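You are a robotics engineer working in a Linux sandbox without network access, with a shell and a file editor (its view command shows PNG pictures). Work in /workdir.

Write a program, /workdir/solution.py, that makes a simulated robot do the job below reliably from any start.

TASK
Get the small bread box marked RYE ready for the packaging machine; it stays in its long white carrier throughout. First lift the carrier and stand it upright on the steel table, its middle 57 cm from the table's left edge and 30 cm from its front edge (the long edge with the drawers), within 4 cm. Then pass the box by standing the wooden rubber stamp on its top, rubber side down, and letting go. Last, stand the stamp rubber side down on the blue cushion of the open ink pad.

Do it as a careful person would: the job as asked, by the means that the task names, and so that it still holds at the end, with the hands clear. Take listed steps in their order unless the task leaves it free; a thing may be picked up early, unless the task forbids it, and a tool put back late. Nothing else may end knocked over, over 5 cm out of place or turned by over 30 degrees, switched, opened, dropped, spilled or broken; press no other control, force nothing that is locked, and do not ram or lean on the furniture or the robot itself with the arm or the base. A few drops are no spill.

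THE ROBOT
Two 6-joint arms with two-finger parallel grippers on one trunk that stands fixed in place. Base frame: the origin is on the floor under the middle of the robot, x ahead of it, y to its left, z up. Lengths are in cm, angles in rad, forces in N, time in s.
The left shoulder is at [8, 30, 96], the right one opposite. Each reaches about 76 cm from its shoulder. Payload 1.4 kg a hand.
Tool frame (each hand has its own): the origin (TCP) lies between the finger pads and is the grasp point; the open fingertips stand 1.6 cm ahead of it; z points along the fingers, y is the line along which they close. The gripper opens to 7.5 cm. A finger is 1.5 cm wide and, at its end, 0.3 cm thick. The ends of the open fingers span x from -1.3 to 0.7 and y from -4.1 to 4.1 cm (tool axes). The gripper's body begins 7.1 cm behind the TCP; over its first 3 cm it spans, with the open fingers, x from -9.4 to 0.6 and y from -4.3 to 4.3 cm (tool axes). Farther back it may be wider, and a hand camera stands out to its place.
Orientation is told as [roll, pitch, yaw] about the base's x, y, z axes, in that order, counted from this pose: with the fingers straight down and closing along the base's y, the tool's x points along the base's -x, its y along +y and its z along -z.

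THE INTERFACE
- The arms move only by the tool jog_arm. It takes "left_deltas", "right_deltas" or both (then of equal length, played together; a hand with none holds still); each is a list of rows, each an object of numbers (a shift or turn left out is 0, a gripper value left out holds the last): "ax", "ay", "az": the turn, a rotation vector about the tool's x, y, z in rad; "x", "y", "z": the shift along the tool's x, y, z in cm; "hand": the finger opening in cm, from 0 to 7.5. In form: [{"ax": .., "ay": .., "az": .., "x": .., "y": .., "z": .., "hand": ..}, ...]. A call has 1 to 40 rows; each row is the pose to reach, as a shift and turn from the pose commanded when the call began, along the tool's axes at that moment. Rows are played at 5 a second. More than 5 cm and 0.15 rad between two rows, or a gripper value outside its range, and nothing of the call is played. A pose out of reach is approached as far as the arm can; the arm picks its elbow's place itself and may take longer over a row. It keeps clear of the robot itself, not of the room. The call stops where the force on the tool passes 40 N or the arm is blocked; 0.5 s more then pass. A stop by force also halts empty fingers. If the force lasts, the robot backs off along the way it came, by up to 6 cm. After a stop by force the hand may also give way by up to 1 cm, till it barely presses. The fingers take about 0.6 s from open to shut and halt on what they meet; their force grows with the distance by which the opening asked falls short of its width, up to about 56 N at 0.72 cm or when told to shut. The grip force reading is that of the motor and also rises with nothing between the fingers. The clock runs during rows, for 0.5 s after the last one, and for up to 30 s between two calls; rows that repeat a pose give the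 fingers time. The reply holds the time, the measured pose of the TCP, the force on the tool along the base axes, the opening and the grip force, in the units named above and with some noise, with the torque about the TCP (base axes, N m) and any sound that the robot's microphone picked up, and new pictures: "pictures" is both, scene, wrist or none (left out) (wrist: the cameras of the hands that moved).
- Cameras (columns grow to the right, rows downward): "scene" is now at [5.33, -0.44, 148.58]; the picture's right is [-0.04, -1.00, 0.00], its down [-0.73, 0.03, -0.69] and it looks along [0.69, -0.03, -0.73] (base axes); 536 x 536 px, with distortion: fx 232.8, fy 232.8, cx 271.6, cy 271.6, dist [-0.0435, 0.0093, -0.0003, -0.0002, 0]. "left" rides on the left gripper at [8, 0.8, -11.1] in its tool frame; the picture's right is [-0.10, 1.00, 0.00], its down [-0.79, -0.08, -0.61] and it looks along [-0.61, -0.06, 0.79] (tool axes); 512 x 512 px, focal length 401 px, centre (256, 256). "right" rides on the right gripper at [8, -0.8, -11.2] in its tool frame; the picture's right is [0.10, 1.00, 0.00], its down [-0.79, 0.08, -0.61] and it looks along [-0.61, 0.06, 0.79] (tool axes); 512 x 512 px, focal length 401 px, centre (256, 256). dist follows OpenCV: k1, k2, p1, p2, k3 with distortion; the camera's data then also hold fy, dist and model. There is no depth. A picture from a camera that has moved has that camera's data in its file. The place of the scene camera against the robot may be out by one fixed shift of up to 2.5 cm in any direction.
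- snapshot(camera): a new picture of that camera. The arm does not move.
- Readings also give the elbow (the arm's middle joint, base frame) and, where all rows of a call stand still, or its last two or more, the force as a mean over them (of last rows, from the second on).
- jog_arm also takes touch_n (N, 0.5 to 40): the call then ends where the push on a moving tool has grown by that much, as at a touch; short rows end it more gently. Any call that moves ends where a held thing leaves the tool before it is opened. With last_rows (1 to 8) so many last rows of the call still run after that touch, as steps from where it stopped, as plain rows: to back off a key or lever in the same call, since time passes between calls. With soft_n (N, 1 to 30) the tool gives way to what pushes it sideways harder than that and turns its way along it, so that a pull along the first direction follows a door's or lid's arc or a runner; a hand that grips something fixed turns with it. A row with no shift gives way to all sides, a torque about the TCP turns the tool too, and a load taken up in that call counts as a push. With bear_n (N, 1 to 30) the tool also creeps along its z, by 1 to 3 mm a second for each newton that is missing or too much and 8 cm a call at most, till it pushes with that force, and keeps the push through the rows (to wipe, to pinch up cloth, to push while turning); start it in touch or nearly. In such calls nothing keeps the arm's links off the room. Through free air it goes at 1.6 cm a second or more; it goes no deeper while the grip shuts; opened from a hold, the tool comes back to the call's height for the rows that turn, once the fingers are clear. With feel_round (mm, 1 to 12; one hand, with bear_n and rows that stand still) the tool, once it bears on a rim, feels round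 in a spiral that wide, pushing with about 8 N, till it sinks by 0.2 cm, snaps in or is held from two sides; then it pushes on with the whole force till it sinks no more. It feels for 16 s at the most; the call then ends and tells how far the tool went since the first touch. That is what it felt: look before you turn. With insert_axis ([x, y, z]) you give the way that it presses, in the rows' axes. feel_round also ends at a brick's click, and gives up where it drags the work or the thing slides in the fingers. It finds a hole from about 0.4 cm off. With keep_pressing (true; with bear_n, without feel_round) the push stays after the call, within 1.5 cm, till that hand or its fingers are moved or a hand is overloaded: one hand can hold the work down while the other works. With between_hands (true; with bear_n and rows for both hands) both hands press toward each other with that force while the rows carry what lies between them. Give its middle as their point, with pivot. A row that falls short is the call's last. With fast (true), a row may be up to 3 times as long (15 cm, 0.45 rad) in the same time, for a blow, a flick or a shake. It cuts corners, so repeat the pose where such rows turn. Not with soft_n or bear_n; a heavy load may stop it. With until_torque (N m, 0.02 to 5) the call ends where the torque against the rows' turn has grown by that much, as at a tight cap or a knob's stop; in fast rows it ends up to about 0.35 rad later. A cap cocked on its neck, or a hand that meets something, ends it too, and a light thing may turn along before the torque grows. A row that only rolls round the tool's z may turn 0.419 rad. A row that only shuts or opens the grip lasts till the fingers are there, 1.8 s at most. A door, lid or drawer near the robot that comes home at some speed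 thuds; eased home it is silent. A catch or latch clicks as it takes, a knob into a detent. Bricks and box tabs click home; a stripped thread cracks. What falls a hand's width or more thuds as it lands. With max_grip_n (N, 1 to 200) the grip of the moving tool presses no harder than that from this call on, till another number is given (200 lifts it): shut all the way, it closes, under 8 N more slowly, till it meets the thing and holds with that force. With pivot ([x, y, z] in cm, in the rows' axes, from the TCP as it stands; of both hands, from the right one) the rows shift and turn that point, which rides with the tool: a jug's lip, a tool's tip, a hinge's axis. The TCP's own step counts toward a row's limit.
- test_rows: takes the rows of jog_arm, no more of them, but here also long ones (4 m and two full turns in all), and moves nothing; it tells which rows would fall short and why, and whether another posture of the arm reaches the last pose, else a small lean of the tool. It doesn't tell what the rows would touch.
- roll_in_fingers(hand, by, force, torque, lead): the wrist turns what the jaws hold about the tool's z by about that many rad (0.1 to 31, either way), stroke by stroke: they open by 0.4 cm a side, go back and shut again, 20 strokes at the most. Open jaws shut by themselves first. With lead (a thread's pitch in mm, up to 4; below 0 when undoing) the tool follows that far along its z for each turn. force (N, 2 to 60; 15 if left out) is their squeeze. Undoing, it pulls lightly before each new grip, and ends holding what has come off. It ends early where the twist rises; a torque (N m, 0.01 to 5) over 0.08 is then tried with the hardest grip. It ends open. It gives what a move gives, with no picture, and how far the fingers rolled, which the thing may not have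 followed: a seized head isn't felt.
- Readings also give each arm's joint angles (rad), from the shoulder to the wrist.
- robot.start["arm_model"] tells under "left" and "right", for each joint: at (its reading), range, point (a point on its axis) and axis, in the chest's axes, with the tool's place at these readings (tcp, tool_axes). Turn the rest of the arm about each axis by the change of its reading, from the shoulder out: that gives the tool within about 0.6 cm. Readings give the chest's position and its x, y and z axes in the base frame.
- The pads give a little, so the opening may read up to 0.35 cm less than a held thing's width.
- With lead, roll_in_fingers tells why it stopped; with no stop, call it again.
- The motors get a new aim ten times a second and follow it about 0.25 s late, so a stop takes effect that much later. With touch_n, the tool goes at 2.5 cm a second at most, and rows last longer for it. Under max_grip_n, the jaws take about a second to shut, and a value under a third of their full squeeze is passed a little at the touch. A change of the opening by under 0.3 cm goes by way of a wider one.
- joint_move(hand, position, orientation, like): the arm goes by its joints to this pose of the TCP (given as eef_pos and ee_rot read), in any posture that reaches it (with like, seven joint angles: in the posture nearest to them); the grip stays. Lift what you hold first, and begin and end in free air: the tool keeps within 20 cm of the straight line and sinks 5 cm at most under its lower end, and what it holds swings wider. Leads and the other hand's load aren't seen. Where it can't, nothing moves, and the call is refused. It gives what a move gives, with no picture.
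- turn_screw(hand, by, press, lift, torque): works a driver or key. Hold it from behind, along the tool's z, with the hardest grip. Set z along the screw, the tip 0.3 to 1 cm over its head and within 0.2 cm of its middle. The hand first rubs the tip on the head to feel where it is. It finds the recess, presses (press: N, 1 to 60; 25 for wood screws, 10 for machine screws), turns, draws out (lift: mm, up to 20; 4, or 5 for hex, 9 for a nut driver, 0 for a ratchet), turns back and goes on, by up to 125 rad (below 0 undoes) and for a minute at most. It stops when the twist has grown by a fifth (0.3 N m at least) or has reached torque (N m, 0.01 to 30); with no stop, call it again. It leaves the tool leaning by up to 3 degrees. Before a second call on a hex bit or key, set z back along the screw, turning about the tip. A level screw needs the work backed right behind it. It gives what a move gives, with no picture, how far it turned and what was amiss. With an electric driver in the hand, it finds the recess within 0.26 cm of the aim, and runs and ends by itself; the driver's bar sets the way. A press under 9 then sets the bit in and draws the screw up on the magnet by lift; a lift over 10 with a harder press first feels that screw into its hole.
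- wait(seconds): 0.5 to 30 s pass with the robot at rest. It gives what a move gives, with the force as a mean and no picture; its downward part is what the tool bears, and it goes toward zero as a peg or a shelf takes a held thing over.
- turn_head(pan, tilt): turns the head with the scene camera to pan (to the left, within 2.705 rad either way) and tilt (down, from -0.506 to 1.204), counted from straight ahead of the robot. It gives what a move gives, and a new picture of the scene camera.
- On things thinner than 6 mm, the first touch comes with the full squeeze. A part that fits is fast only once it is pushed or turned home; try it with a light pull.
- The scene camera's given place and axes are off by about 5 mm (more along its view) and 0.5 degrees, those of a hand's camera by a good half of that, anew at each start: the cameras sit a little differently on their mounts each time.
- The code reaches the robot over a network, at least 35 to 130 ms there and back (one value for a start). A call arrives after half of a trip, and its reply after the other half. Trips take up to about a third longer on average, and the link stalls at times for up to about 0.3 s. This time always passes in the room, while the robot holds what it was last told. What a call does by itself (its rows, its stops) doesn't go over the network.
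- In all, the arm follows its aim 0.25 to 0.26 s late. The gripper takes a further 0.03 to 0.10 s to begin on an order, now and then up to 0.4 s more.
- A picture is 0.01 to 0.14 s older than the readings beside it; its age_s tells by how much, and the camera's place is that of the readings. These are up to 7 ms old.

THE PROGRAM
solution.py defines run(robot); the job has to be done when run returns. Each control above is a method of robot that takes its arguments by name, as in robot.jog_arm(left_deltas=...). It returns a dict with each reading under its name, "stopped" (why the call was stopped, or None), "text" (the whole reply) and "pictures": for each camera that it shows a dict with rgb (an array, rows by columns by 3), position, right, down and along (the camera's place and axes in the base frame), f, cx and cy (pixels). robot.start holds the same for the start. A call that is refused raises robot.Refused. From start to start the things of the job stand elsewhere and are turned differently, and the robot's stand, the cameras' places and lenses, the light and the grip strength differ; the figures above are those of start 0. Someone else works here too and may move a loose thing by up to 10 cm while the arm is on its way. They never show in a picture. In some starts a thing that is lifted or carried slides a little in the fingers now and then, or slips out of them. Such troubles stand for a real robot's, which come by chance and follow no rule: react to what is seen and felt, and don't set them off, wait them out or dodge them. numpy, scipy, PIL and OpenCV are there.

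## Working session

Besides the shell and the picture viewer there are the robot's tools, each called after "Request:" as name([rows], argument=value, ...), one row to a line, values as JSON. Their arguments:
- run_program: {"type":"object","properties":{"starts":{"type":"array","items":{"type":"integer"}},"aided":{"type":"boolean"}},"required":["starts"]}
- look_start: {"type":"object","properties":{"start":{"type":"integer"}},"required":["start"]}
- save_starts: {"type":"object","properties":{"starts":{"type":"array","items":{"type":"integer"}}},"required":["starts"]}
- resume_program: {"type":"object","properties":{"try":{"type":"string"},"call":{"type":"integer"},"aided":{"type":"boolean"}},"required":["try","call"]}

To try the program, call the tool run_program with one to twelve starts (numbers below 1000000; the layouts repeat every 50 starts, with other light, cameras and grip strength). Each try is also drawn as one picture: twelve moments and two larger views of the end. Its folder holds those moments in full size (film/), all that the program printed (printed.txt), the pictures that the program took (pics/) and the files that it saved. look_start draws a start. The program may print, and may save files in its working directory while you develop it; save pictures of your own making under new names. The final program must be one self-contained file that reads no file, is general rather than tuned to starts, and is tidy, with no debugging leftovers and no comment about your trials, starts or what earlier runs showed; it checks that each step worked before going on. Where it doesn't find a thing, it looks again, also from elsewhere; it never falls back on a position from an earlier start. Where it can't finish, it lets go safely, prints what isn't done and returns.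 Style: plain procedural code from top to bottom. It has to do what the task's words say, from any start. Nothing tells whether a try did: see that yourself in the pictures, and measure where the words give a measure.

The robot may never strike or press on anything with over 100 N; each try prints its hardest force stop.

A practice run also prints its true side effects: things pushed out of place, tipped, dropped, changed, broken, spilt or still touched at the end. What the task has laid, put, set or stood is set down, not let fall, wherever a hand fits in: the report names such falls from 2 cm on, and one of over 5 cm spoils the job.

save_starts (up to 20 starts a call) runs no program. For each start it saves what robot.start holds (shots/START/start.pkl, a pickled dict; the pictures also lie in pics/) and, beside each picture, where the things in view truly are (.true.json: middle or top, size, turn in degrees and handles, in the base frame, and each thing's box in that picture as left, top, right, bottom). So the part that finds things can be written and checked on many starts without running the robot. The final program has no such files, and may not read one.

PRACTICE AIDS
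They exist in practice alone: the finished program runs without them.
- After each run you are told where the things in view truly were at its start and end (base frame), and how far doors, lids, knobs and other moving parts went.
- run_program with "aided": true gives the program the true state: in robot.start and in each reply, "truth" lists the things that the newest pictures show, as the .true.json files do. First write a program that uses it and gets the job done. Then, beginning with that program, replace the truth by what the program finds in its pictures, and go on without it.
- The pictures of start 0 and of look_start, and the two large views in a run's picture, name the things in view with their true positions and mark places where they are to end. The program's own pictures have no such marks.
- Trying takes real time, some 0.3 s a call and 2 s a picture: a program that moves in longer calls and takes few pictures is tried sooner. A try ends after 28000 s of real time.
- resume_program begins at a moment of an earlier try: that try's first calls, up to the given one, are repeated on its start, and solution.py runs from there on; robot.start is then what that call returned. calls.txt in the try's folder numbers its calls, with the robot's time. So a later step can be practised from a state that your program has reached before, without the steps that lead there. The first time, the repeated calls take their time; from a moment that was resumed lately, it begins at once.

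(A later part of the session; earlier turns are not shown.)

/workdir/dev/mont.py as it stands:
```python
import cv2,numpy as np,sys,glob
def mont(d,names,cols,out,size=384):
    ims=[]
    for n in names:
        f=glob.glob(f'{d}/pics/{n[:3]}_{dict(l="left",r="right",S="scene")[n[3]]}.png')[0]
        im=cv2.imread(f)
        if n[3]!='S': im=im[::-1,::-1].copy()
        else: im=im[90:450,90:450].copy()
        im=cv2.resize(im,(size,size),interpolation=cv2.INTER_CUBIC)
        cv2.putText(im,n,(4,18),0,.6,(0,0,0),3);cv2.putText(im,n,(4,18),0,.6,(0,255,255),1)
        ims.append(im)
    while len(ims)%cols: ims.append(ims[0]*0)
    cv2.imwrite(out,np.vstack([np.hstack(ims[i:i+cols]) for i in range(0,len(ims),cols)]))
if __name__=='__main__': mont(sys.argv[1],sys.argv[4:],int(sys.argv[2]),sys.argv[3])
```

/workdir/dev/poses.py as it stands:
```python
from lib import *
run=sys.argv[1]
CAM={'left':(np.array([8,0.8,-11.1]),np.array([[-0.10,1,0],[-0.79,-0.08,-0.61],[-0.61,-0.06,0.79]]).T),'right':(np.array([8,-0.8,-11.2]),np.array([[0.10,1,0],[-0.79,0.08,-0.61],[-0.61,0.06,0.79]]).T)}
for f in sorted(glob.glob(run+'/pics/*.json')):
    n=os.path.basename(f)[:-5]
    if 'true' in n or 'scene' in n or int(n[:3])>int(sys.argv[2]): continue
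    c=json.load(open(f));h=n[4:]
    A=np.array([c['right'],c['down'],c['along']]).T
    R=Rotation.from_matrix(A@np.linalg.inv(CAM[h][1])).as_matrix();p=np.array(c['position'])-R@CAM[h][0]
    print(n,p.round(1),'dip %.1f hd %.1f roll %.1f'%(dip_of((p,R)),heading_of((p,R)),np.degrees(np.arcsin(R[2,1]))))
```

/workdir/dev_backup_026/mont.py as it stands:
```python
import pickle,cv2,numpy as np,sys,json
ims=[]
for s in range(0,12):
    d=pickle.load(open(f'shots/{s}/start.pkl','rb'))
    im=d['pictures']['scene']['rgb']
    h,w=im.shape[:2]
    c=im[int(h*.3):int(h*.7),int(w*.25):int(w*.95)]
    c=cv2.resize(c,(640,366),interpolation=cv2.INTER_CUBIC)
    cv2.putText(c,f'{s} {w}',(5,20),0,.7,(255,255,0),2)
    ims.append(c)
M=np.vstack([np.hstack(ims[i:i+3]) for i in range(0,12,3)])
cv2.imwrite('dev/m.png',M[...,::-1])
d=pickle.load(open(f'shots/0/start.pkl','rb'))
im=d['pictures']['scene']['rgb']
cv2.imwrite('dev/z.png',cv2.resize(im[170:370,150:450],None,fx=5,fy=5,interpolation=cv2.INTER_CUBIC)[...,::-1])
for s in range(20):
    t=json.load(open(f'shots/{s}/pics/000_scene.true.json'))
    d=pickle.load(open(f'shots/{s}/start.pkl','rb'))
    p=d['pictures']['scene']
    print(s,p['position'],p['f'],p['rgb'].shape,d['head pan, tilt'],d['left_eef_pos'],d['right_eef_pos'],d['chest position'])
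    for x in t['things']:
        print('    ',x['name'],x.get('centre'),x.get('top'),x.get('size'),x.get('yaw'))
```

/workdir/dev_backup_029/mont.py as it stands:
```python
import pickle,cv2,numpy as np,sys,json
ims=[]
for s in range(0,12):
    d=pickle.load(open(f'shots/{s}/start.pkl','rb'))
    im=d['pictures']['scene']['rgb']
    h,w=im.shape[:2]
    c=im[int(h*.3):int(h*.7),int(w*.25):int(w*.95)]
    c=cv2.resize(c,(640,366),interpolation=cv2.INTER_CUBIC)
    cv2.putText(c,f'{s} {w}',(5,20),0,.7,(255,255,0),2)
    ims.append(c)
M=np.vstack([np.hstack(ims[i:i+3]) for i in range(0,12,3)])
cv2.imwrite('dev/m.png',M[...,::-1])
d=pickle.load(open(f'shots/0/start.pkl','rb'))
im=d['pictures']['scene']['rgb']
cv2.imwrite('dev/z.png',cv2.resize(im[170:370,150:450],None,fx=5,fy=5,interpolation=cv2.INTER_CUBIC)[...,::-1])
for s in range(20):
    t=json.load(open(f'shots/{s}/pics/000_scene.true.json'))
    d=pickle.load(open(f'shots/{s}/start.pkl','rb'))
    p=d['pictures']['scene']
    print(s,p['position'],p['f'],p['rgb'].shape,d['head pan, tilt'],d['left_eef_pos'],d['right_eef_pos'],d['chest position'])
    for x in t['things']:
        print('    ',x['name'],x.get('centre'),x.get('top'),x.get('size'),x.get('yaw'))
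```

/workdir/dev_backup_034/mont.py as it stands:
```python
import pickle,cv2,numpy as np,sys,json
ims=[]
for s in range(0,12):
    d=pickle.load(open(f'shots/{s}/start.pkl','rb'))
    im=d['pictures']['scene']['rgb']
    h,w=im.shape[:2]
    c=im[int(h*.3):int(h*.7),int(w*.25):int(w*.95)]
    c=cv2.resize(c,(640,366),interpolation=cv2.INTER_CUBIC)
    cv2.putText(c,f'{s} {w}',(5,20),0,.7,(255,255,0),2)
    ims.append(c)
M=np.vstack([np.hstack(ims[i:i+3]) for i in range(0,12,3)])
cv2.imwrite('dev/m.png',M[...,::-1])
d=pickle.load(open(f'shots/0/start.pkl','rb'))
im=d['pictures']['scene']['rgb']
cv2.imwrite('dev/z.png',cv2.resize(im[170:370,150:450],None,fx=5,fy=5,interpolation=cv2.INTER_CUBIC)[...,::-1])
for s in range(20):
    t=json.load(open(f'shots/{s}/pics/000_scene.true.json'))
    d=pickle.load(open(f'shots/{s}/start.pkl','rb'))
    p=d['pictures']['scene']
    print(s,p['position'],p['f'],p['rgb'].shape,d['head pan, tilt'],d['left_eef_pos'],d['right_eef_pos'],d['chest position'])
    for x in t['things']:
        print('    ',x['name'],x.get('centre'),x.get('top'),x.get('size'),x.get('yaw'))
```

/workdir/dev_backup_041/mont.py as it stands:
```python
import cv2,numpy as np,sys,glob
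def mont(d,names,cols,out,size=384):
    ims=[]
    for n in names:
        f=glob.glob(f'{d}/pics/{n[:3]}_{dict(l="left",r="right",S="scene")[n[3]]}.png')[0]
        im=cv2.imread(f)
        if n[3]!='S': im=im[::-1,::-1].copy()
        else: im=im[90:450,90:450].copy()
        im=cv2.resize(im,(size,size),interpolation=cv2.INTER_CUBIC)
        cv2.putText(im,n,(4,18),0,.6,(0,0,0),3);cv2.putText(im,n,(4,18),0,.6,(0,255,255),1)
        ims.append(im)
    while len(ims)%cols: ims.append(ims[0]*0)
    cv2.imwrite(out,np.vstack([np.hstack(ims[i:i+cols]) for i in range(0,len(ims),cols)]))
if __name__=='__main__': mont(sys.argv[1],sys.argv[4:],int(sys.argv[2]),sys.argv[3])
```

```bash
cd /workdir/dev; for d in ../runs/049_start*; do echo == $d; python3 poses.py $d 999 | awk '{print}' | tail -22 | cut -c1-60 | tr '\n' ';' ; echo; done
```

```text
== ../runs/049_start104874
073_left [38.1 -3.3 93.8] dip 34.0 hd -59.1 roll -0.1;077_right [ 50.2 -14.4 101.1] dip 42.8 hd 9.5 roll -0.0;079_right [ 32.8 -15.7  98.1] dip 40.5 hd 29.5 roll 0.5;082_right [ 40.3 -10.5  93.5] dip 26.4 hd 29.9 roll -0.0;084_right [42.8 -8.3 93. ] dip 26.6 hd 30.0 roll -0.0;088_right [42.8 -8.3 95.3] dip 27.5 hd 30.0 roll 0.0;091_right [ 65.4 -10.5 106.7] dip 31.8 hd 9.9 roll -0.3;101_right [ 57.8 -12.  105.8] dip 31.5 hd 10.1 roll -0.4;107_right [ 54.5 -15.7 110. ] dip 39.3 hd 19.5 roll 0.2;109_right [ 62.4 -12.2 105.5] dip 29.3 hd 20.0 roll -0.1;111_right [ 65.6 -10.1 104.6] dip 29.3 hd 20.0 roll -0.0;115_right [ 65.4 -10.1 107.3] dip 30.1 hd 20.1 roll 0.0;117_right [48.1 -9.9 95.9] dip 30.1 hd 20.0 roll 0.0;128_right [ 41.  -12.2  94.4] dip 29.4 hd 20.3 roll 0.2;132_left [56.4 31.6 93.6] dip 35.4 hd -9.3 roll -0.2;134_left [39.6 -2.9 98.2] dip 39.5 hd -40.0 roll -0.0;136_left [ 45.  -10.   93.7] dip 34.6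 hd -40.0 roll -0.2;139_left [ 47.9 -11.8  92.5] dip 34.3 hd -39.7 roll -0.3;141_left [ 48.3 -11.4  92.5] dip 34.3 hd -39.7 roll -0.3;144_left [ 48.1 -11.1  93.4] dip 36.6 hd -39.9 roll -0.2;147_left [60.4 30.8 97.4] dip 35.3 hd -17.6 roll 0.1;159_left [53.4 33.3 95. ] dip 34.5 hd -17.1 roll -0.5;
== ../runs/049_start139950
110_right [ 54.6 -25.7 101.2] dip 42.3 hd 9.5 roll 0.1;112_right [43.1  5.1 98.3] dip 40.2 hd 39.9 roll 0.0;114_right [49.  10.5 93.4] dip 25.5 hd 39.8 roll 0.3;117_right [52.3 12.8 92.3] dip 25.2 hd 39.7 roll 0.2;122_right [52.2 11.9 91.6] dip 26.7 hd 39.7 roll 0.1;124_right [52.2 12.2 92.3] dip 26.9 hd 39.8 roll 0.1;128_right [52.3 12.1 94.6] dip 27.7 hd 39.7 roll -0.1;130_right [ 69.1 -23.1 106.9] dip 26.1 hd 10.3 roll -0.1;142_right [ 62.1 -24.1 104.8] dip 30.0 hd 10.2 roll 0.3;146_right [ 58.8 -23.2 110. ] dip 39.4 hd -0.3 roll -0.0;149_right [ 66.5 -22.1 104.6] dip 21.6 hd -0.2 roll 0.5;151_right [ 70.  -22.8 103.9] dip 21.2 hd -0.3 roll 0.5;154_right [ 69.9 -23.  106.4] dip 22.0 hd -0.0 roll 0.2;157_right [47.4 -5.1 95.2] dip 22.0 hd 29.5 roll 0.5;167_right [40.6 -9.  93.3] dip 30.7 hd 29.6 roll 0.0;170_left [61.5 27.3 93.7] dip 34.8 hd 0.4 roll -0.2;173_left [39.2  2.3 97.5] dip 40.3 hd -40.0 roll -0.2;175_left [45.  -3.9 92.9] dip 34.9 hd -40.1 roll 0.0;177_left [47.6 -6.1 91.6] dip 34.6 hd -39.9 roll 0.0;180_left [47.5 -5.9 92.9] dip 36.2 hd -40.0 roll 0.0;183_left [66.5 26.  96.1] dip 35.5 hd 0.1 roll 0.1;194_left [59.6 26.4 93.7] dip 34.4 hd -0.2 roll -0.1;
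== ../runs/049_start160460
070_left [64.3  8.  98.8] dip 34.0 hd -0.2 roll -0.6;071_right [ 64.8 -29.2  99.8] dip 28.5 hd -0.1 roll -1.9;082_right [ 50.   -8.8 101. ] dip 42.9 hd -10.0 roll 0.3;084_right [32.3 22.8 98.5] dip 39.4 hd 39.0 roll 0.5;087_right [38.3 29.  95. ] dip 17.1 hd 39.9 roll 0.9;089_right [41.6 31.  92.9] dip 17.1 hd 39.9 roll 0.9;093_right [41.6 30.8 93.5] dip 19.5 hd 40.0 roll -0.4;096_right [ 65.8 -10.9 106.7] dip 18.1 hd -10.1 roll 0.2;106_right [ 58.2 -10.  105.8] dip 29.5 hd -10.3 roll 0.1;112_right [ 54.6 -14.9 109.9] dip 39.4 hd 19.4 roll 0.4;114_right [ 62.8 -11.4 104.6] dip 29.9 hd 19.9 roll 0.0;117_right [ 65.8 -10.  103.7] dip 29.2 hd 20.0 roll -0.1;121_right [ 65.6 -10.2 106.1] dip 30.0 hd 20.0 roll 0.0;123_right [48.2 -9.4 95.1] dip 30.5 hd 10.4 roll 0.2;134_right [ 40.8 -10.2  94.1] dip 29.5 hd 10.3 roll 0.2;137_left [58.8 22.7 93.8] dip 34.8 hd -29.2 roll 0.2;140_left [37.9 -5.5 98.2] dip 40.0 hd -20.2 roll -0.2;142_left [44.7 -8.8 93. ] dip 35.0 hd -19.9 roll 0.2;146_left [48.6 -9.9 91.6] dip 34.9 hd -19.9 roll 0.1;150_left [48.3 -9.6 93.2] dip 36.4 hd -19.9 roll 0.9;152_left [62.7 20.  96.7] dip 35.2 hd -29.9 roll 0.2;164_left [56.3 24.2 93.8] dip 34.6 hd -29.9 roll -0.4;
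== ../runs/049_start258152
038_right [ 68.8 -33.1 100.9] dip 27.5 hd -1.2 roll 5.8;049_right [ 56.5 -19.7 101.2] dip 42.5 hd 19.1 roll 0.1;051_right [35.7  6.4 98. ] dip 40.3 hd 40.1 roll -0.0;054_right [40.9 11.9 93.4] dip 17.8 hd 39.9 roll 0.4;056_right [43.9 14.4 92.8] dip 17.3 hd 39.9 roll 0.4;060_right [43.8 14.2 93.8] dip 19.6 hd 39.8 roll -0.2;063_right [ 70.8 -15.2 107.1] dip 18.4 hd 20.2 roll -0.7;075_right [ 63.9 -17.5 105.5] dip 29.7 hd 20.3 roll 0.2;081_right [ 60.6 -17.5 110. ] dip 39.1 hd 9.5 roll 0.4;083_right [ 68.4 -15.8 105. ] dip 17.5 hd 10.0 roll 0.4;086_right [ 71.4 -15.1 104.2] dip 17.3 hd 10.0 roll 0.4;089_right [ 71.4 -15.2 106.5] dip 17.9 hd 10.0 roll 0.3;092_right [48.  -5.2 95.4] dip 18.1 hd 29.5 roll 0.4;102_right [41.3 -9.  93.4] dip 30.5 hd 29.7 roll 0.1;106_left [58.9 24.5 93.3] dip 35.6 hd -9.4 roll -0.2;108_left [40.2  2.  97.4] dip 40.6 hd -40.2 roll -0.1;111_left [46.4 -3.5 92.4] dip 35.2 hd -40.2 roll -0.1;116_left [49.3 -5.9 90.6] dip 35.1 hd -40.1 roll -0.1;120_left [49.4 -5.9 91. ] dip 35.6 hd -40.1 roll -0.1;123_left [49.3 -5.9 93.4] dip 36.4 hd -40.1 roll -0.1;125_left [63.  22.5 95.6] dip 35.2 hd -8.7 roll 0.0;137_left [55.7 23.9 93.1] dip 34.8 hd -8.3 roll -0.0;
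== ../runs/049_start274975
031_left [ 50.7   8.4 101.1] dip 34.8 hd -0.1 roll -4.6;032_right [ 50.7 -29.2 102. ] dip 28.5 hd -1.7 roll -0.4;034_left [ 55.4   8.3 100.7] dip 34.1 hd -0.2 roll -4.7;035_right [ 55.2 -29.2 101.7] dip 28.0 hd -1.8 roll -0.6;037_left [ 60.    8.3 100.4] dip 33.3 hd -0.3 roll -4.6;038_right [ 59.9 -29.3 101.3] dip 27.5 hd -1.8 roll -0.5;041_left [64.5  8.1 99.8] dip 33.2 hd -0.4 roll -4.6;042_right [ 64.3 -29.4 100.8] dip 27.4 hd -1.8 roll -0.6;053_right [ 52.4 -16.3 101.6] dip 42.2 hd 19.5 roll 0.4;055_right [30.4  8.4 98.1] dip 40.2 hd 30.2 roll 0.2;058_right [36.7 13.  93.7] dip 26.2 hd 30.1 roll 0.1;063_right [39.7 14.9 92.8] dip 25.7 hd 30.1 roll 0.4;067_right [39.5 14.7 93.9] dip 27.4 hd 30.2 roll -0.6;070_right [ 66.3 -10.9 106.5] dip 26.4 hd 20.2 roll 0.1;082_right [ 59.5 -13.1 104.8] dip 30.1 hd 20.1 roll 0.3;088_right [50.  17.3 94.1] dip 21.6 hd 59.4 roll 0.2;090_right [ 56.4 -13.3 109.8] dip 39.7 hd 10.5 roll 0.2;093_right [ 64.  -11.9 104.8] dip 21.9 hd 9.9 roll 0.4;095_right [ 67.1 -11.1 104.2] dip 21.6 hd 9.9 roll 0.5;099_right [ 67.  -11.2 106.6] dip 22.4 hd 9.9 roll 0.3;101_right [51.8 22.5 97.7] dip 22.1 hd 59.0 roll 0.3;113_right [47.2 16.7 94.8] dip 30.5 hd 56.5 roll 0.6;
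== ../runs/049_start292958
050_right [ 51.6 -19.7 100.8] dip 43.2 hd 19.3 roll 0.3;052_right [32.1 17.9 98.3] dip 39.8 hd 40.1 roll 0.3;055_right [37.4 22.6 92.8] dip 25.3 hd 39.5 roll 0.4;057_right [40.6 24.9 91.3] dip 25.3 hd 39.4 roll 0.4;061_right [40.5 24.7 91.9] dip 27.7 hd 39.9 roll -0.6;064_right [ 65.6 -14.4 105.8] dip 26.0 hd 20.2 roll -0.1;077_right [ 59.3 -16.5 103.1] dip 30.8 hd 20.2 roll 0.3;083_right [ 55.9 -16.7 109.8] dip 39.2 hd 9.3 roll 0.3;085_right [ 63.1 -14.8 103.7] dip 25.8 hd 9.6 roll 0.6;088_right [ 66.8 -14.4 102.8] dip 25.4 hd 9.7 roll 0.3;091_right [ 66.7 -14.5 105.3] dip 26.1 hd 9.7 roll 0.1;094_right [ 43.1 -13.5  94.2] dip 26.1 hd 29.6 roll 0.3;104_right [ 36.3 -17.2  92.4] dip 30.0 hd 29.6 roll 0.3;108_left [52.5 33.1 93.4] dip 35.4 hd 0.2 roll -0.2;111_left [36.3 -4.8 98.3] dip 39.7 hd -50.1 roll -0.0;113_left [ 41.1 -11.3  92.6] dip 35.1 hd -50.1 roll -0.1;115_left [ 43.1 -14.   91.3] dip 34.5 hd -50.2 roll -0.1;117_left [ 43.5 -14.7  91.2] dip 34.3 hd -50.3 roll -0.1;122_left [ 43.  -13.9  91.3] dip 35.8 hd -50.3 roll -0.1;125_left [ 42.9 -13.7  93.9] dip 36.8 hd -50.2 roll -0.1;128_left [57.  32.3 95.9] dip 35.0 hd -5.9 roll 0.1;140_left [49.7 33.5 93.7] dip 33.0 hd -5.2 roll -0.1;
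== ../runs/049_start326704
039_left [ 64.5   8.1 100.6] dip 31.2 hd 1.0 roll -3.3;040_right [ 65.4 -29.   99.7] dip 29.8 hd 1.1 roll -0.9;051_right [ 52.  -13.4 101. ] dip 42.8 hd 9.2 roll -0.1;053_right [32.5 20.6 98.5] dip 39.6 hd 40.0 roll 0.4;056_right [39.1 26.  93. ] dip 21.2 hd 39.6 roll 0.6;058_right [42.4 28.2 91.1] dip 21.1 hd 39.6 roll 0.6;062_right [42.4 28.  91.7] dip 23.3 hd 40.0 roll -0.5;065_right [ 67.5  -9.5 104.8] dip 22.2 hd 9.7 roll 0.1;078_right [ 60.6 -11.1 102.5] dip 30.6 hd 9.4 roll -0.1;084_right [ 57.2 -11.8 110. ] dip 39.1 hd 9.4 roll 0.1;086_right [ 64.4  -9.6 103.4] dip 21.5 hd 9.6 roll 0.6;089_right [ 68.4  -9.2 102.3] dip 21.2 hd 9.6 roll 0.6;092_right [ 68.3  -9.4 104.6] dip 22.0 hd 10.0 roll 0.1;095_right [42.7 17.3 94. ] dip 21.9 hd 10.4 roll 0.4;105_right [35.2 15.7 91.7] dip 30.0 hd 9.9 roll -1.2;109_left [67.3 23.4 94. ] dip 29.1 hd -9.3 roll -0.2;112_left [32.6 13.7 98.1] dip 40.0 hd 19.9 roll -0.4;114_left [38.2 15.8 93.8] dip 29.4 hd 20.3 roll -0.4;117_left [41.9 17.6 92.4] dip 29.6 hd 20.3 roll -0.1;121_left [41.8 17.7 94.7] dip 30.4 hd 20.1 roll 0.9;123_left [71.2 22.8 97.7] dip 29.8 hd -11.8 roll -0.2;135_left [64.5 24.4 95.3] dip 30.3 hd -11.6 roll -0.3;
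== ../runs/049_start369228
038_left [ 63.5  -1.3 101.8] dip 21.1 hd 2.2 roll -4.5;039_right [ 64.4 -38.4 101. ] dip 27.4 hd 0.1 roll -0.8;050_right [ 50.2 -19.8 101.1] dip 42.7 hd 0.0 roll 0.0;052_right [41.1  6.6 98.3] dip 39.6 hd 69.4 roll -0.2;055_right [42.6 14.4 93.7] dip 29.6 hd 70.3 roll -0.1;057_right [43.7 18.4 92.3] dip 29.4 hd 70.3 roll -0.1;061_right [43.6 18.2 93.1] dip 31.5 hd 70.0 roll 0.7;064_right [ 65.6 -19.  106.5] dip 29.9 hd -0.2 roll 0.1;076_right [ 58.4 -19.2 104.5] dip 29.9 hd -0.0 roll -0.1;082_right [ 54.9 -21.4 109.8] dip 39.4 hd 9.4 roll 0.2;084_right [ 61.8 -19.3 104.6] dip 29.4 hd 9.8 roll 0.1;087_right [ 65.5 -18.8 103.5] dip 29.3 hd 9.7 roll 0.1;090_right [ 65.4 -18.8 106.2] dip 29.8 hd 9.9 roll 0.2;093_right [48.7 17.1 94.8] dip 30.2 hd 39.6 roll 0.1;103_right [42.8 12.6 93.3] dip 30.3 hd 39.9 roll -0.2;107_left [59.5 25.9 94.5] dip 33.8 hd -9.3 roll -0.2;109_left [38.  19.2 98. ] dip 39.9 hd -10.2 roll -0.0;112_left [45.8 17.3 93.1] dip 35.5 hd -9.7 roll -0.2;114_left [49.2 16.2 92.6] dip 35.2 hd -9.7 roll -0.3;117_left [49.2 16.1 94.4] dip 36.2 hd -9.9 roll 0.0;120_left [62.4 24.7 97.3] dip 35.4 hd -10.0 roll -0.2;132_left [55.3 26.2 95.1] dip 34.3 hd -10.8 roll -0.2;
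== ../runs/049_start388581
060_left [43.2 -9.1 92.9] dip 35.0 hd -49.2 roll -0.4;072_left [38.1 -3.5 90.8] dip 32.9 hd -49.3 roll -0.2;076_right [ 51.9 -14.4 101.2] dip 42.3 hd 19.1 roll -0.0;078_right [ 33.8 -13.1  98. ] dip 40.6 hd 20.4 roll 0.1;081_right [ 38.9 -10.2  93.1] dip 26.4 hd 19.8 roll 0.1;083_right [42.1 -8.9 92.5] dip 26.4 hd 19.8 roll 0.2;087_right [42.2 -9.  94.7] dip 27.2 hd 19.8 roll -0.2;090_right [ 65.1  -9.8 107.2] dip 26.3 hd 19.7 roll 0.1;101_right [ 58.2 -12.1 105.1] dip 30.5 hd 19.7 roll 0.2;107_right [ 56.1 -13.4 110. ] dip 39.4 hd 19.1 roll 0.2;109_right [ 62.8 -10.6 105.1] dip 25.7 hd 19.7 roll 0.1;114_right [ 65.6  -9.3 104. ] dip 25.5 hd 20.0 roll 0.1;117_right [ 65.4  -9.3 106.5] dip 26.2 hd 20.0 roll 0.1;120_right [ 42.7 -17.8  95. ] dip 26.9 hd 10.1 roll -0.0;131_right [ 35.4 -18.9  93.4] dip 30.5 hd 10.1 roll -0.3;135_left [56.7 29.4 93.5] dip 35.4 hd -9.4 roll -0.4;137_left [36.5 -9.1 98.4] dip 39.5 hd -49.9 roll -0.0;139_left [ 42.7 -14.7  91.2] dip 34.6 hd -49.6 roll -0.1;142_left [ 45.3 -17.4  89.5] dip 34.2 hd -49.6 roll -0.1;145_left [ 45.2 -17.1  90.3] dip 36.8 hd -50.1 roll -0.1;148_left [61.9 26.8 94.2] dip 35.2 hd -11.8 roll -0.0;160_left [54.9 28.3 91.6] dip 34.7 hd -11.2 roll -0.0;
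== ../runs/049_start507605
067_left [ 66.7  -5.1 101.8] dip 14.5 hd 0.4 roll -1.1;068_right [ 67.9 -42.8 101.3] dip 26.9 hd -0.1 roll -1.1;079_right [ 55.3 -29.7 101.3] dip 42.5 hd 19.3 roll -0.3;081_right [37.9 14.  98.5] dip 39.7 hd 20.1 roll 0.4;084_right [44.1 17.5 94.6] dip 21.7 hd 19.7 roll 0.3;086_right [47.5 18.5 93.5] dip 21.2 hd 19.8 roll 0.7;090_right [47.4 18.3 94.2] dip 23.3 hd 20.1 roll -0.9;093_right [ 69.3 -24.5 107.2] dip 22.3 hd 20.3 roll 0.2;104_right [ 62.2 -27.  105. ] dip 30.6 hd 19.9 roll 0.7;110_right [ 59.  -23.2 110. ] dip 39.2 hd -10.0 roll 0.3;112_right [ 66.4 -24.  105.1] dip 21.8 hd -10.1 roll 0.4;117_right [ 69.7 -24.8 104.4] dip 21.6 hd -10.2 roll 0.5;120_right [ 69.6 -24.9 106.8] dip 22.2 hd -9.9 roll 0.1;123_right [ 47.6 -15.3  95.2] dip 22.4 hd 29.3 roll 0.3;133_right [ 41.2 -18.7  93.5] dip 30.2 hd 29.9 roll 0.5;137_left [63.  12.6 94.1] dip 34.4 hd -9.3 roll -0.3;139_left [44.7 -4.5 97.5] dip 40.2 hd -69.3 roll -0.5;141_left [ 46.7 -12.8  93.2] dip 34.5 hd -70.3 roll -0.1;144_left [ 48.  -15.9  91.9] dip 34.2 hd -70.2 roll 0.1;147_left [ 47.8 -15.7  93.4] dip 35.7 hd -70.0 roll -0.7;149_left [67.2 11.4 96.4] dip 35.0 hd -11.5 roll -0.0;161_left [59.9 13.  93.7] dip 34.3 hd -11.8 roll 0.0;
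== ../runs/049_start779967
074_left [40.2 21.6 93.9] dip 32.1 hd -0.2 roll -0.5;078_right [ 56.6 -20.6 101.2] dip 42.4 hd 19.3 roll -0.1;081_right [38.  17.8 98.6] dip 39.9 hd 20.2 roll 0.4;083_right [45.2 21.2 93.9] dip 17.3 hd 20.0 roll 0.9;086_right [48.6 22.1 92.2] dip 17.3 hd 20.0 roll 0.9;089_right [48.5 21.9 92.5] dip 19.2 hd 20.2 roll -0.9;092_right [ 70.6 -15.2 106.8] dip 17.9 hd 20.3 roll -0.2;105_right [ 64.2 -17.1 105.1] dip 29.3 hd 20.4 roll 0.2;110_right [ 60.7 -17.6 110.1] dip 39.2 hd 9.3 roll 0.3;112_right [ 68.8 -15.1 104.8] dip 17.2 hd 9.9 roll 0.4;115_right [ 72.  -14.5 103.5] dip 17.1 hd 9.8 roll 0.4;117_right [ 72.1 -14.9 103.4] dip 17.1 hd 9.8 roll 0.4;120_right [ 71.9 -15.1 105.8] dip 17.9 hd 9.9 roll 0.1;123_right [48.1 -5.1 95.1] dip 18.3 hd 29.9 roll 0.2;134_right [41.4 -8.9 92.7] dip 30.1 hd 30.0 roll -0.1;138_left [57.8 25.7 93.7] dip 35.0 hd 10.0 roll -0.1;140_left [41.2  3.7 97.7] dip 40.3 hd -49.5 roll -0.2;142_left [45.8 -3.3 93.2] dip 35.1 hd -50.3 roll -0.3;146_left [48.1 -6.3 92.2] dip 34.6 hd -50.3 roll -0.1;149_left [47.7 -6.1 93.4] dip 36.6 hd -49.9 roll -0.4;151_left [60.8 25.7 96.4] dip 35.1 hd 7.2 roll 0.1;163_left [54.1 24.8 94.1] dip 34.1 hd 7.7 roll -0.1;
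== ../runs/049_start825183
037_left [ 59.5   2.9 101. ] dip 29.3 hd -0.2 roll 1.0;038_right [ 60.  -33.6 100. ] dip 30.3 hd 1.3 roll -2.9;049_right [ 47.1 -20.7 101.6] dip 42.3 hd 19.6 roll 0.1;051_right [35.7 13.7 98.1] dip 40.0 hd 59.7 roll -0.0;054_right [39.8 21.2 92.9] dip 34.3 hd 59.9 roll 0.0;056_right [41.7 24.3 91.5] dip 34.3 hd 59.9 roll 0.0;060_right [41.6 24.1 92.9] dip 36.1 hd 59.9 roll 0.1;063_right [ 61.6 -13.8 105.6] dip 35.2 hd 20.2 roll 0.2;075_right [ 55.  -16.2 103.6] dip 34.4 hd 20.2 roll 0.1;080_right [ 51.  -17.3 109.7] dip 39.6 hd 9.7 roll 0.0;082_right [ 58.4 -13.9 103.2] dip 35.1 hd 10.0 roll 0.1;086_right [ 62.5 -13.8 102.3] dip 34.7 hd 9.8 roll 0.1;089_right [ 62.2 -14.  104.9] dip 35.1 hd 9.8 roll 0.1;092_right [43.   3.6 93.6] dip 35.1 hd 39.6 roll 0.1;102_right [37.3 -1.  92.2] dip 33.5 hd 39.8 roll 0.1;106_left [52.5 31.7 94. ] dip 34.7 hd 10.0 roll -0.2;108_left [34.8 10.9 98.1] dip 40.3 hd -39.2 roll -0.4;111_left [40.   4.3 94.1] dip 35.4 hd -40.2 roll -0.0;113_left [42.6  1.9 93.6] dip 35.1 hd -40.2 roll 0.0;116_left [42.7  1.8 95.6] dip 36.4 hd -40.1 roll -0.0;119_left [55.6 32.  98.2] dip 35.5 hd 12.6 roll 0.1;131_left [48.9 30.4 96.3] dip 33.9 hd 13.6 roll -0.1;
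```

```bash
cd /workdir/dev; cat > m49.py <<'EOF'
import cv2,numpy as np,glob
sel={104874:'107',139950:'146',160460:'112',258152:'081',274975:'090',292958:'083',326704:'084',369228:'082',388581:'107',507605:'110',779967:'110',825183:'080'}
ims=[]
for s,n in sel.items():
    im=cv2.imread(f'/workdir/runs/049_start{s}/pics/{n}_right.png')[::-1,::-1].copy()
    im=cv2.resize(im,(400,400),interpolation=cv2.INTER_AREA)
    cv2.putText(im,str(s),(4,18),0,.6,(0,0,0),3);cv2.putText(im,str(s),(4,18),0,.6,(0,255,255),1)
    ims.append(im)
cv2.imwrite('/workdir/dev/lid49.png',np.vstack([np.hstack(ims[i:i+4]) for i in range(0,12,4)]))
EOF
python3 m49.py
python3 mont.py ../runs/049_start139950 5 ab1.png 018l 019r 022l 023r 025r 048l 049r 052l 053r 055r
python3 mont.py ../runs/049_start507605 5 ab2.png 019l 020r 022l 023r 025l 026r 029r 040S
python3 mont.py ../runs/049_start160460 5 ab3.png 020l 021r 040l 041r 043l 044r 052S 070l 071r 079S
python3 - <<'EOF'
import cv2,numpy as np
a=[cv2.imread(f'/workdir/dev/ab{i}.png') for i in (1,2,3)]
for i,x in enumerate(a): cv2.imwrite(f'/workdir/dev/ab{i+1}.png',cv2.resize(x,None,fx=.85,fy=.85,interpolation=cv2.INTER_AREA))
EOF
for s in 139950 507605 160460; do echo == $s; python3 poses.py ../runs/049_start$s 72; done
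```

```text
== 139950
000_left [39.7 30.1 88.6] dip 89.8 hd -0.2 roll 0.3
000_right [ 30.7 -30.   88.4] dip 89.6 hd -0.1 roll 0.3
011_left [ 40.6  -2.4 101.3] dip 42.4 hd 0.2 roll -0.4
012_right [ 40.4 -28.6 100.7] dip 43.1 hd -0.1 roll -0.2
018_left [51.6  3.7 97.5] dip 14.2 hd 0.5 roll -1.3
019_right [ 53.6 -33.7  96.8] dip 28.6 hd 1.6 roll -1.0
022_left [51.8  3.6 98.8] dip 14.4 hd 0.4 roll -1.3
023_right [ 53.7 -33.8  98.1] dip 28.6 hd 1.6 roll -1.3
025_right [ 53.2 -34.6 100.7] dip 31.8 hd 1.5 roll -5.0
041_left [ 40.2  -2.3 101.3] dip 42.7 hd -0.8 roll -0.3
042_right [ 39.5 -28.2 100.9] dip 43.2 hd -1.1 roll 0.1
048_left [52.   2.9 97.5] dip 14.4 hd -0.9 roll -1.4
049_right [ 52.3 -34.5  96.8] dip 28.2 hd -0.2 roll -1.2
052_left [52.1  2.7 98.7] dip 14.6 hd -1.2 roll -1.7
053_right [ 52.4 -34.7  98.2] dip 28.4 hd -0.0 roll -1.6
055_right [ 51.8 -35.6 101.3] dip 31.4 hd -0.3 roll -5.9
071_left [ 40.2  -2.8 101.4] dip 42.4 hd -2.4 roll -0.4
072_right [ 38.8 -28.6 100.7] dip 43.5 hd -2.7 roll -0.1
== 507605
000_left [39.7 30.3 88.6] dip 89.8 hd 0.1 roll 0.2
000_right [ 30.7 -30.3  88.4] dip 89.5 hd -0.1 roll -0.3
011_left [ 41.2  -2.9 101.2] dip 42.6 hd -0.1 roll -0.4
012_right [ 40.5 -28.6 100.7] dip 43.4 hd -0.3 roll -0.2
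019_left [51.8  2.9 97.6] dip 15.5 hd -0.1 roll -0.9
020_right [ 53.3 -34.8  97.1] dip 27.2 hd 0.3 roll -0.1
022_left [52.   2.8 98.8] dip 15.6 hd 0.0 roll -1.5
023_right [ 53.6 -35.   98.5] dip 27.3 hd 0.1 roll -0.6
025_left [ 52.1   2.7 102.9] dip 15.8 hd -0.3 roll -1.2
026_right [ 53.5 -35.1 102.4] dip 27.5 hd -0.3 roll -0.3
029_right [ 56.5 -37.2 101.7] dip 29.7 hd 1.5 roll -5.8
044_left [ 43.   -5.4 101.3] dip 42.4 hd 1.3 roll -0.4
045_right [ 42.9 -31.3 100.8] dip 43.5 hd 0.9 roll -0.0
050_left [53.5  0.4 97.5] dip 15.2 hd 2.1 roll -0.8
051_right [ 55.6 -37.2  97.1] dip 27.7 hd 1.4 roll -0.6
054_left [53.4  0.2 98.5] dip 15.8 hd 1.8 roll -0.9
055_right [ 55.7 -37.4  98.1] dip 28.3 hd 1.4 roll -0.8
057_left [5.36e+01 1.00e-01 1.03e+02] dip 15.6 hd 1.7 roll -1.1
058_right [ 55.9 -37.5 102.7] dip 28.0 hd 1.3 roll -1.1
060_left [ 57.8  -1.3 103.7] dip 14.7 hd 1.3 roll -1.0
061_right [ 59.7 -39.1 103.3] dip 27.2 hd 0.7 roll -1.0
064_left [ 62.3  -3.1 102.9] dip 14.5 hd 0.9 roll -1.0
065_right [ 63.8 -41.  102.4] dip 27.0 hd 0.3 roll -1.0
067_left [ 66.7  -5.1 101.8] dip 14.5 hd 0.4 roll -1.1
068_right [ 67.9 -42.8 101.3] dip 26.9 hd -0.1 roll -1.1
== 160460
000_left [39.7 30.  88.7] dip 89.9 hd -0.0 roll -0.4
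000_right [ 39.9 -30.1  88.5] dip 89.6 hd -0.2 roll 0.5
011_left [ 35.1  14.4 100.5] dip 43.7 hd 0.3 roll 0.3
012_right [ 35.2 -11.4 100.7] dip 43.6 hd 0.2 roll -0.3
020_left [48.1 19.7 95.7] dip 32.5 hd 0.7 roll -0.2
021_right [ 48.4 -17.3  96.6] dip 28.5 hd -0.4 roll -0.8
023_left [48.1 19.6 97. ] dip 32.9 hd -0.2 roll -0.4
024_right [ 48.3 -17.5  98. ] dip 28.7 hd -0.6 roll -1.2
026_left [ 48.2  19.5 101.2] dip 33.0 hd -0.3 roll -0.4
027_right [ 48.5 -17.5 102.2] dip 28.8 hd -0.6 roll -1.2
030_left [ 51.2  17.5 101.8] dip 32.3 hd -0.4 roll -0.3
031_right [ 51.5 -19.7 102.6] dip 28.1 hd -0.8 roll -1.2
033_left [ 54.5  15.1 101.2] dip 32.3 hd -0.8 roll -0.2
034_right [ 54.6 -22.1 101.9] dip 28.1 hd -1.1 roll -1.1
036_left [ 57.9  12.9 100.9] dip 31.8 hd -0.5 roll -0.6
037_right [ 58.1 -24.2 101.2] dip 28.2 hd -0.7 roll -1.7
040_left [ 61.4  10.7 101. ] dip 31.3 hd -0.4 roll -0.3
041_right [ 61.6 -26.4 101. ] dip 27.6 hd -0.7 roll -1.4
043_left [ 64.7   8.3 100.7] dip 31.0 hd -0.3 roll -0.8
044_right [ 65.  -28.9 100.5] dip 27.9 hd -0.6 roll -2.1
056_left [ 51.9   2.6 101.5] dip 42.6 hd 0.7 roll -0.1
057_right [ 51.8 -23.3 100.7] dip 43.5 hd 0.3 roll -0.1
063_left [64.4  8.  95.7] dip 33.7 hd -0.3 roll -0.4
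064_right [ 64.4 -29.2  96.6] dip 28.8 hd 0.0 roll -1.5
067_left [64.4  8.  97.2] dip 34.1 hd -0.4 roll -0.5
068_right [ 64.6 -29.2  98. ] dip 28.6 hd -0.2 roll -1.8
070_left [64.3  8.  98.8] dip 34.0 hd -0.2 roll -0.6
071_right [ 64.8 -29.2  99.8] dip 28.5 hd -0.1 roll -1.9
```

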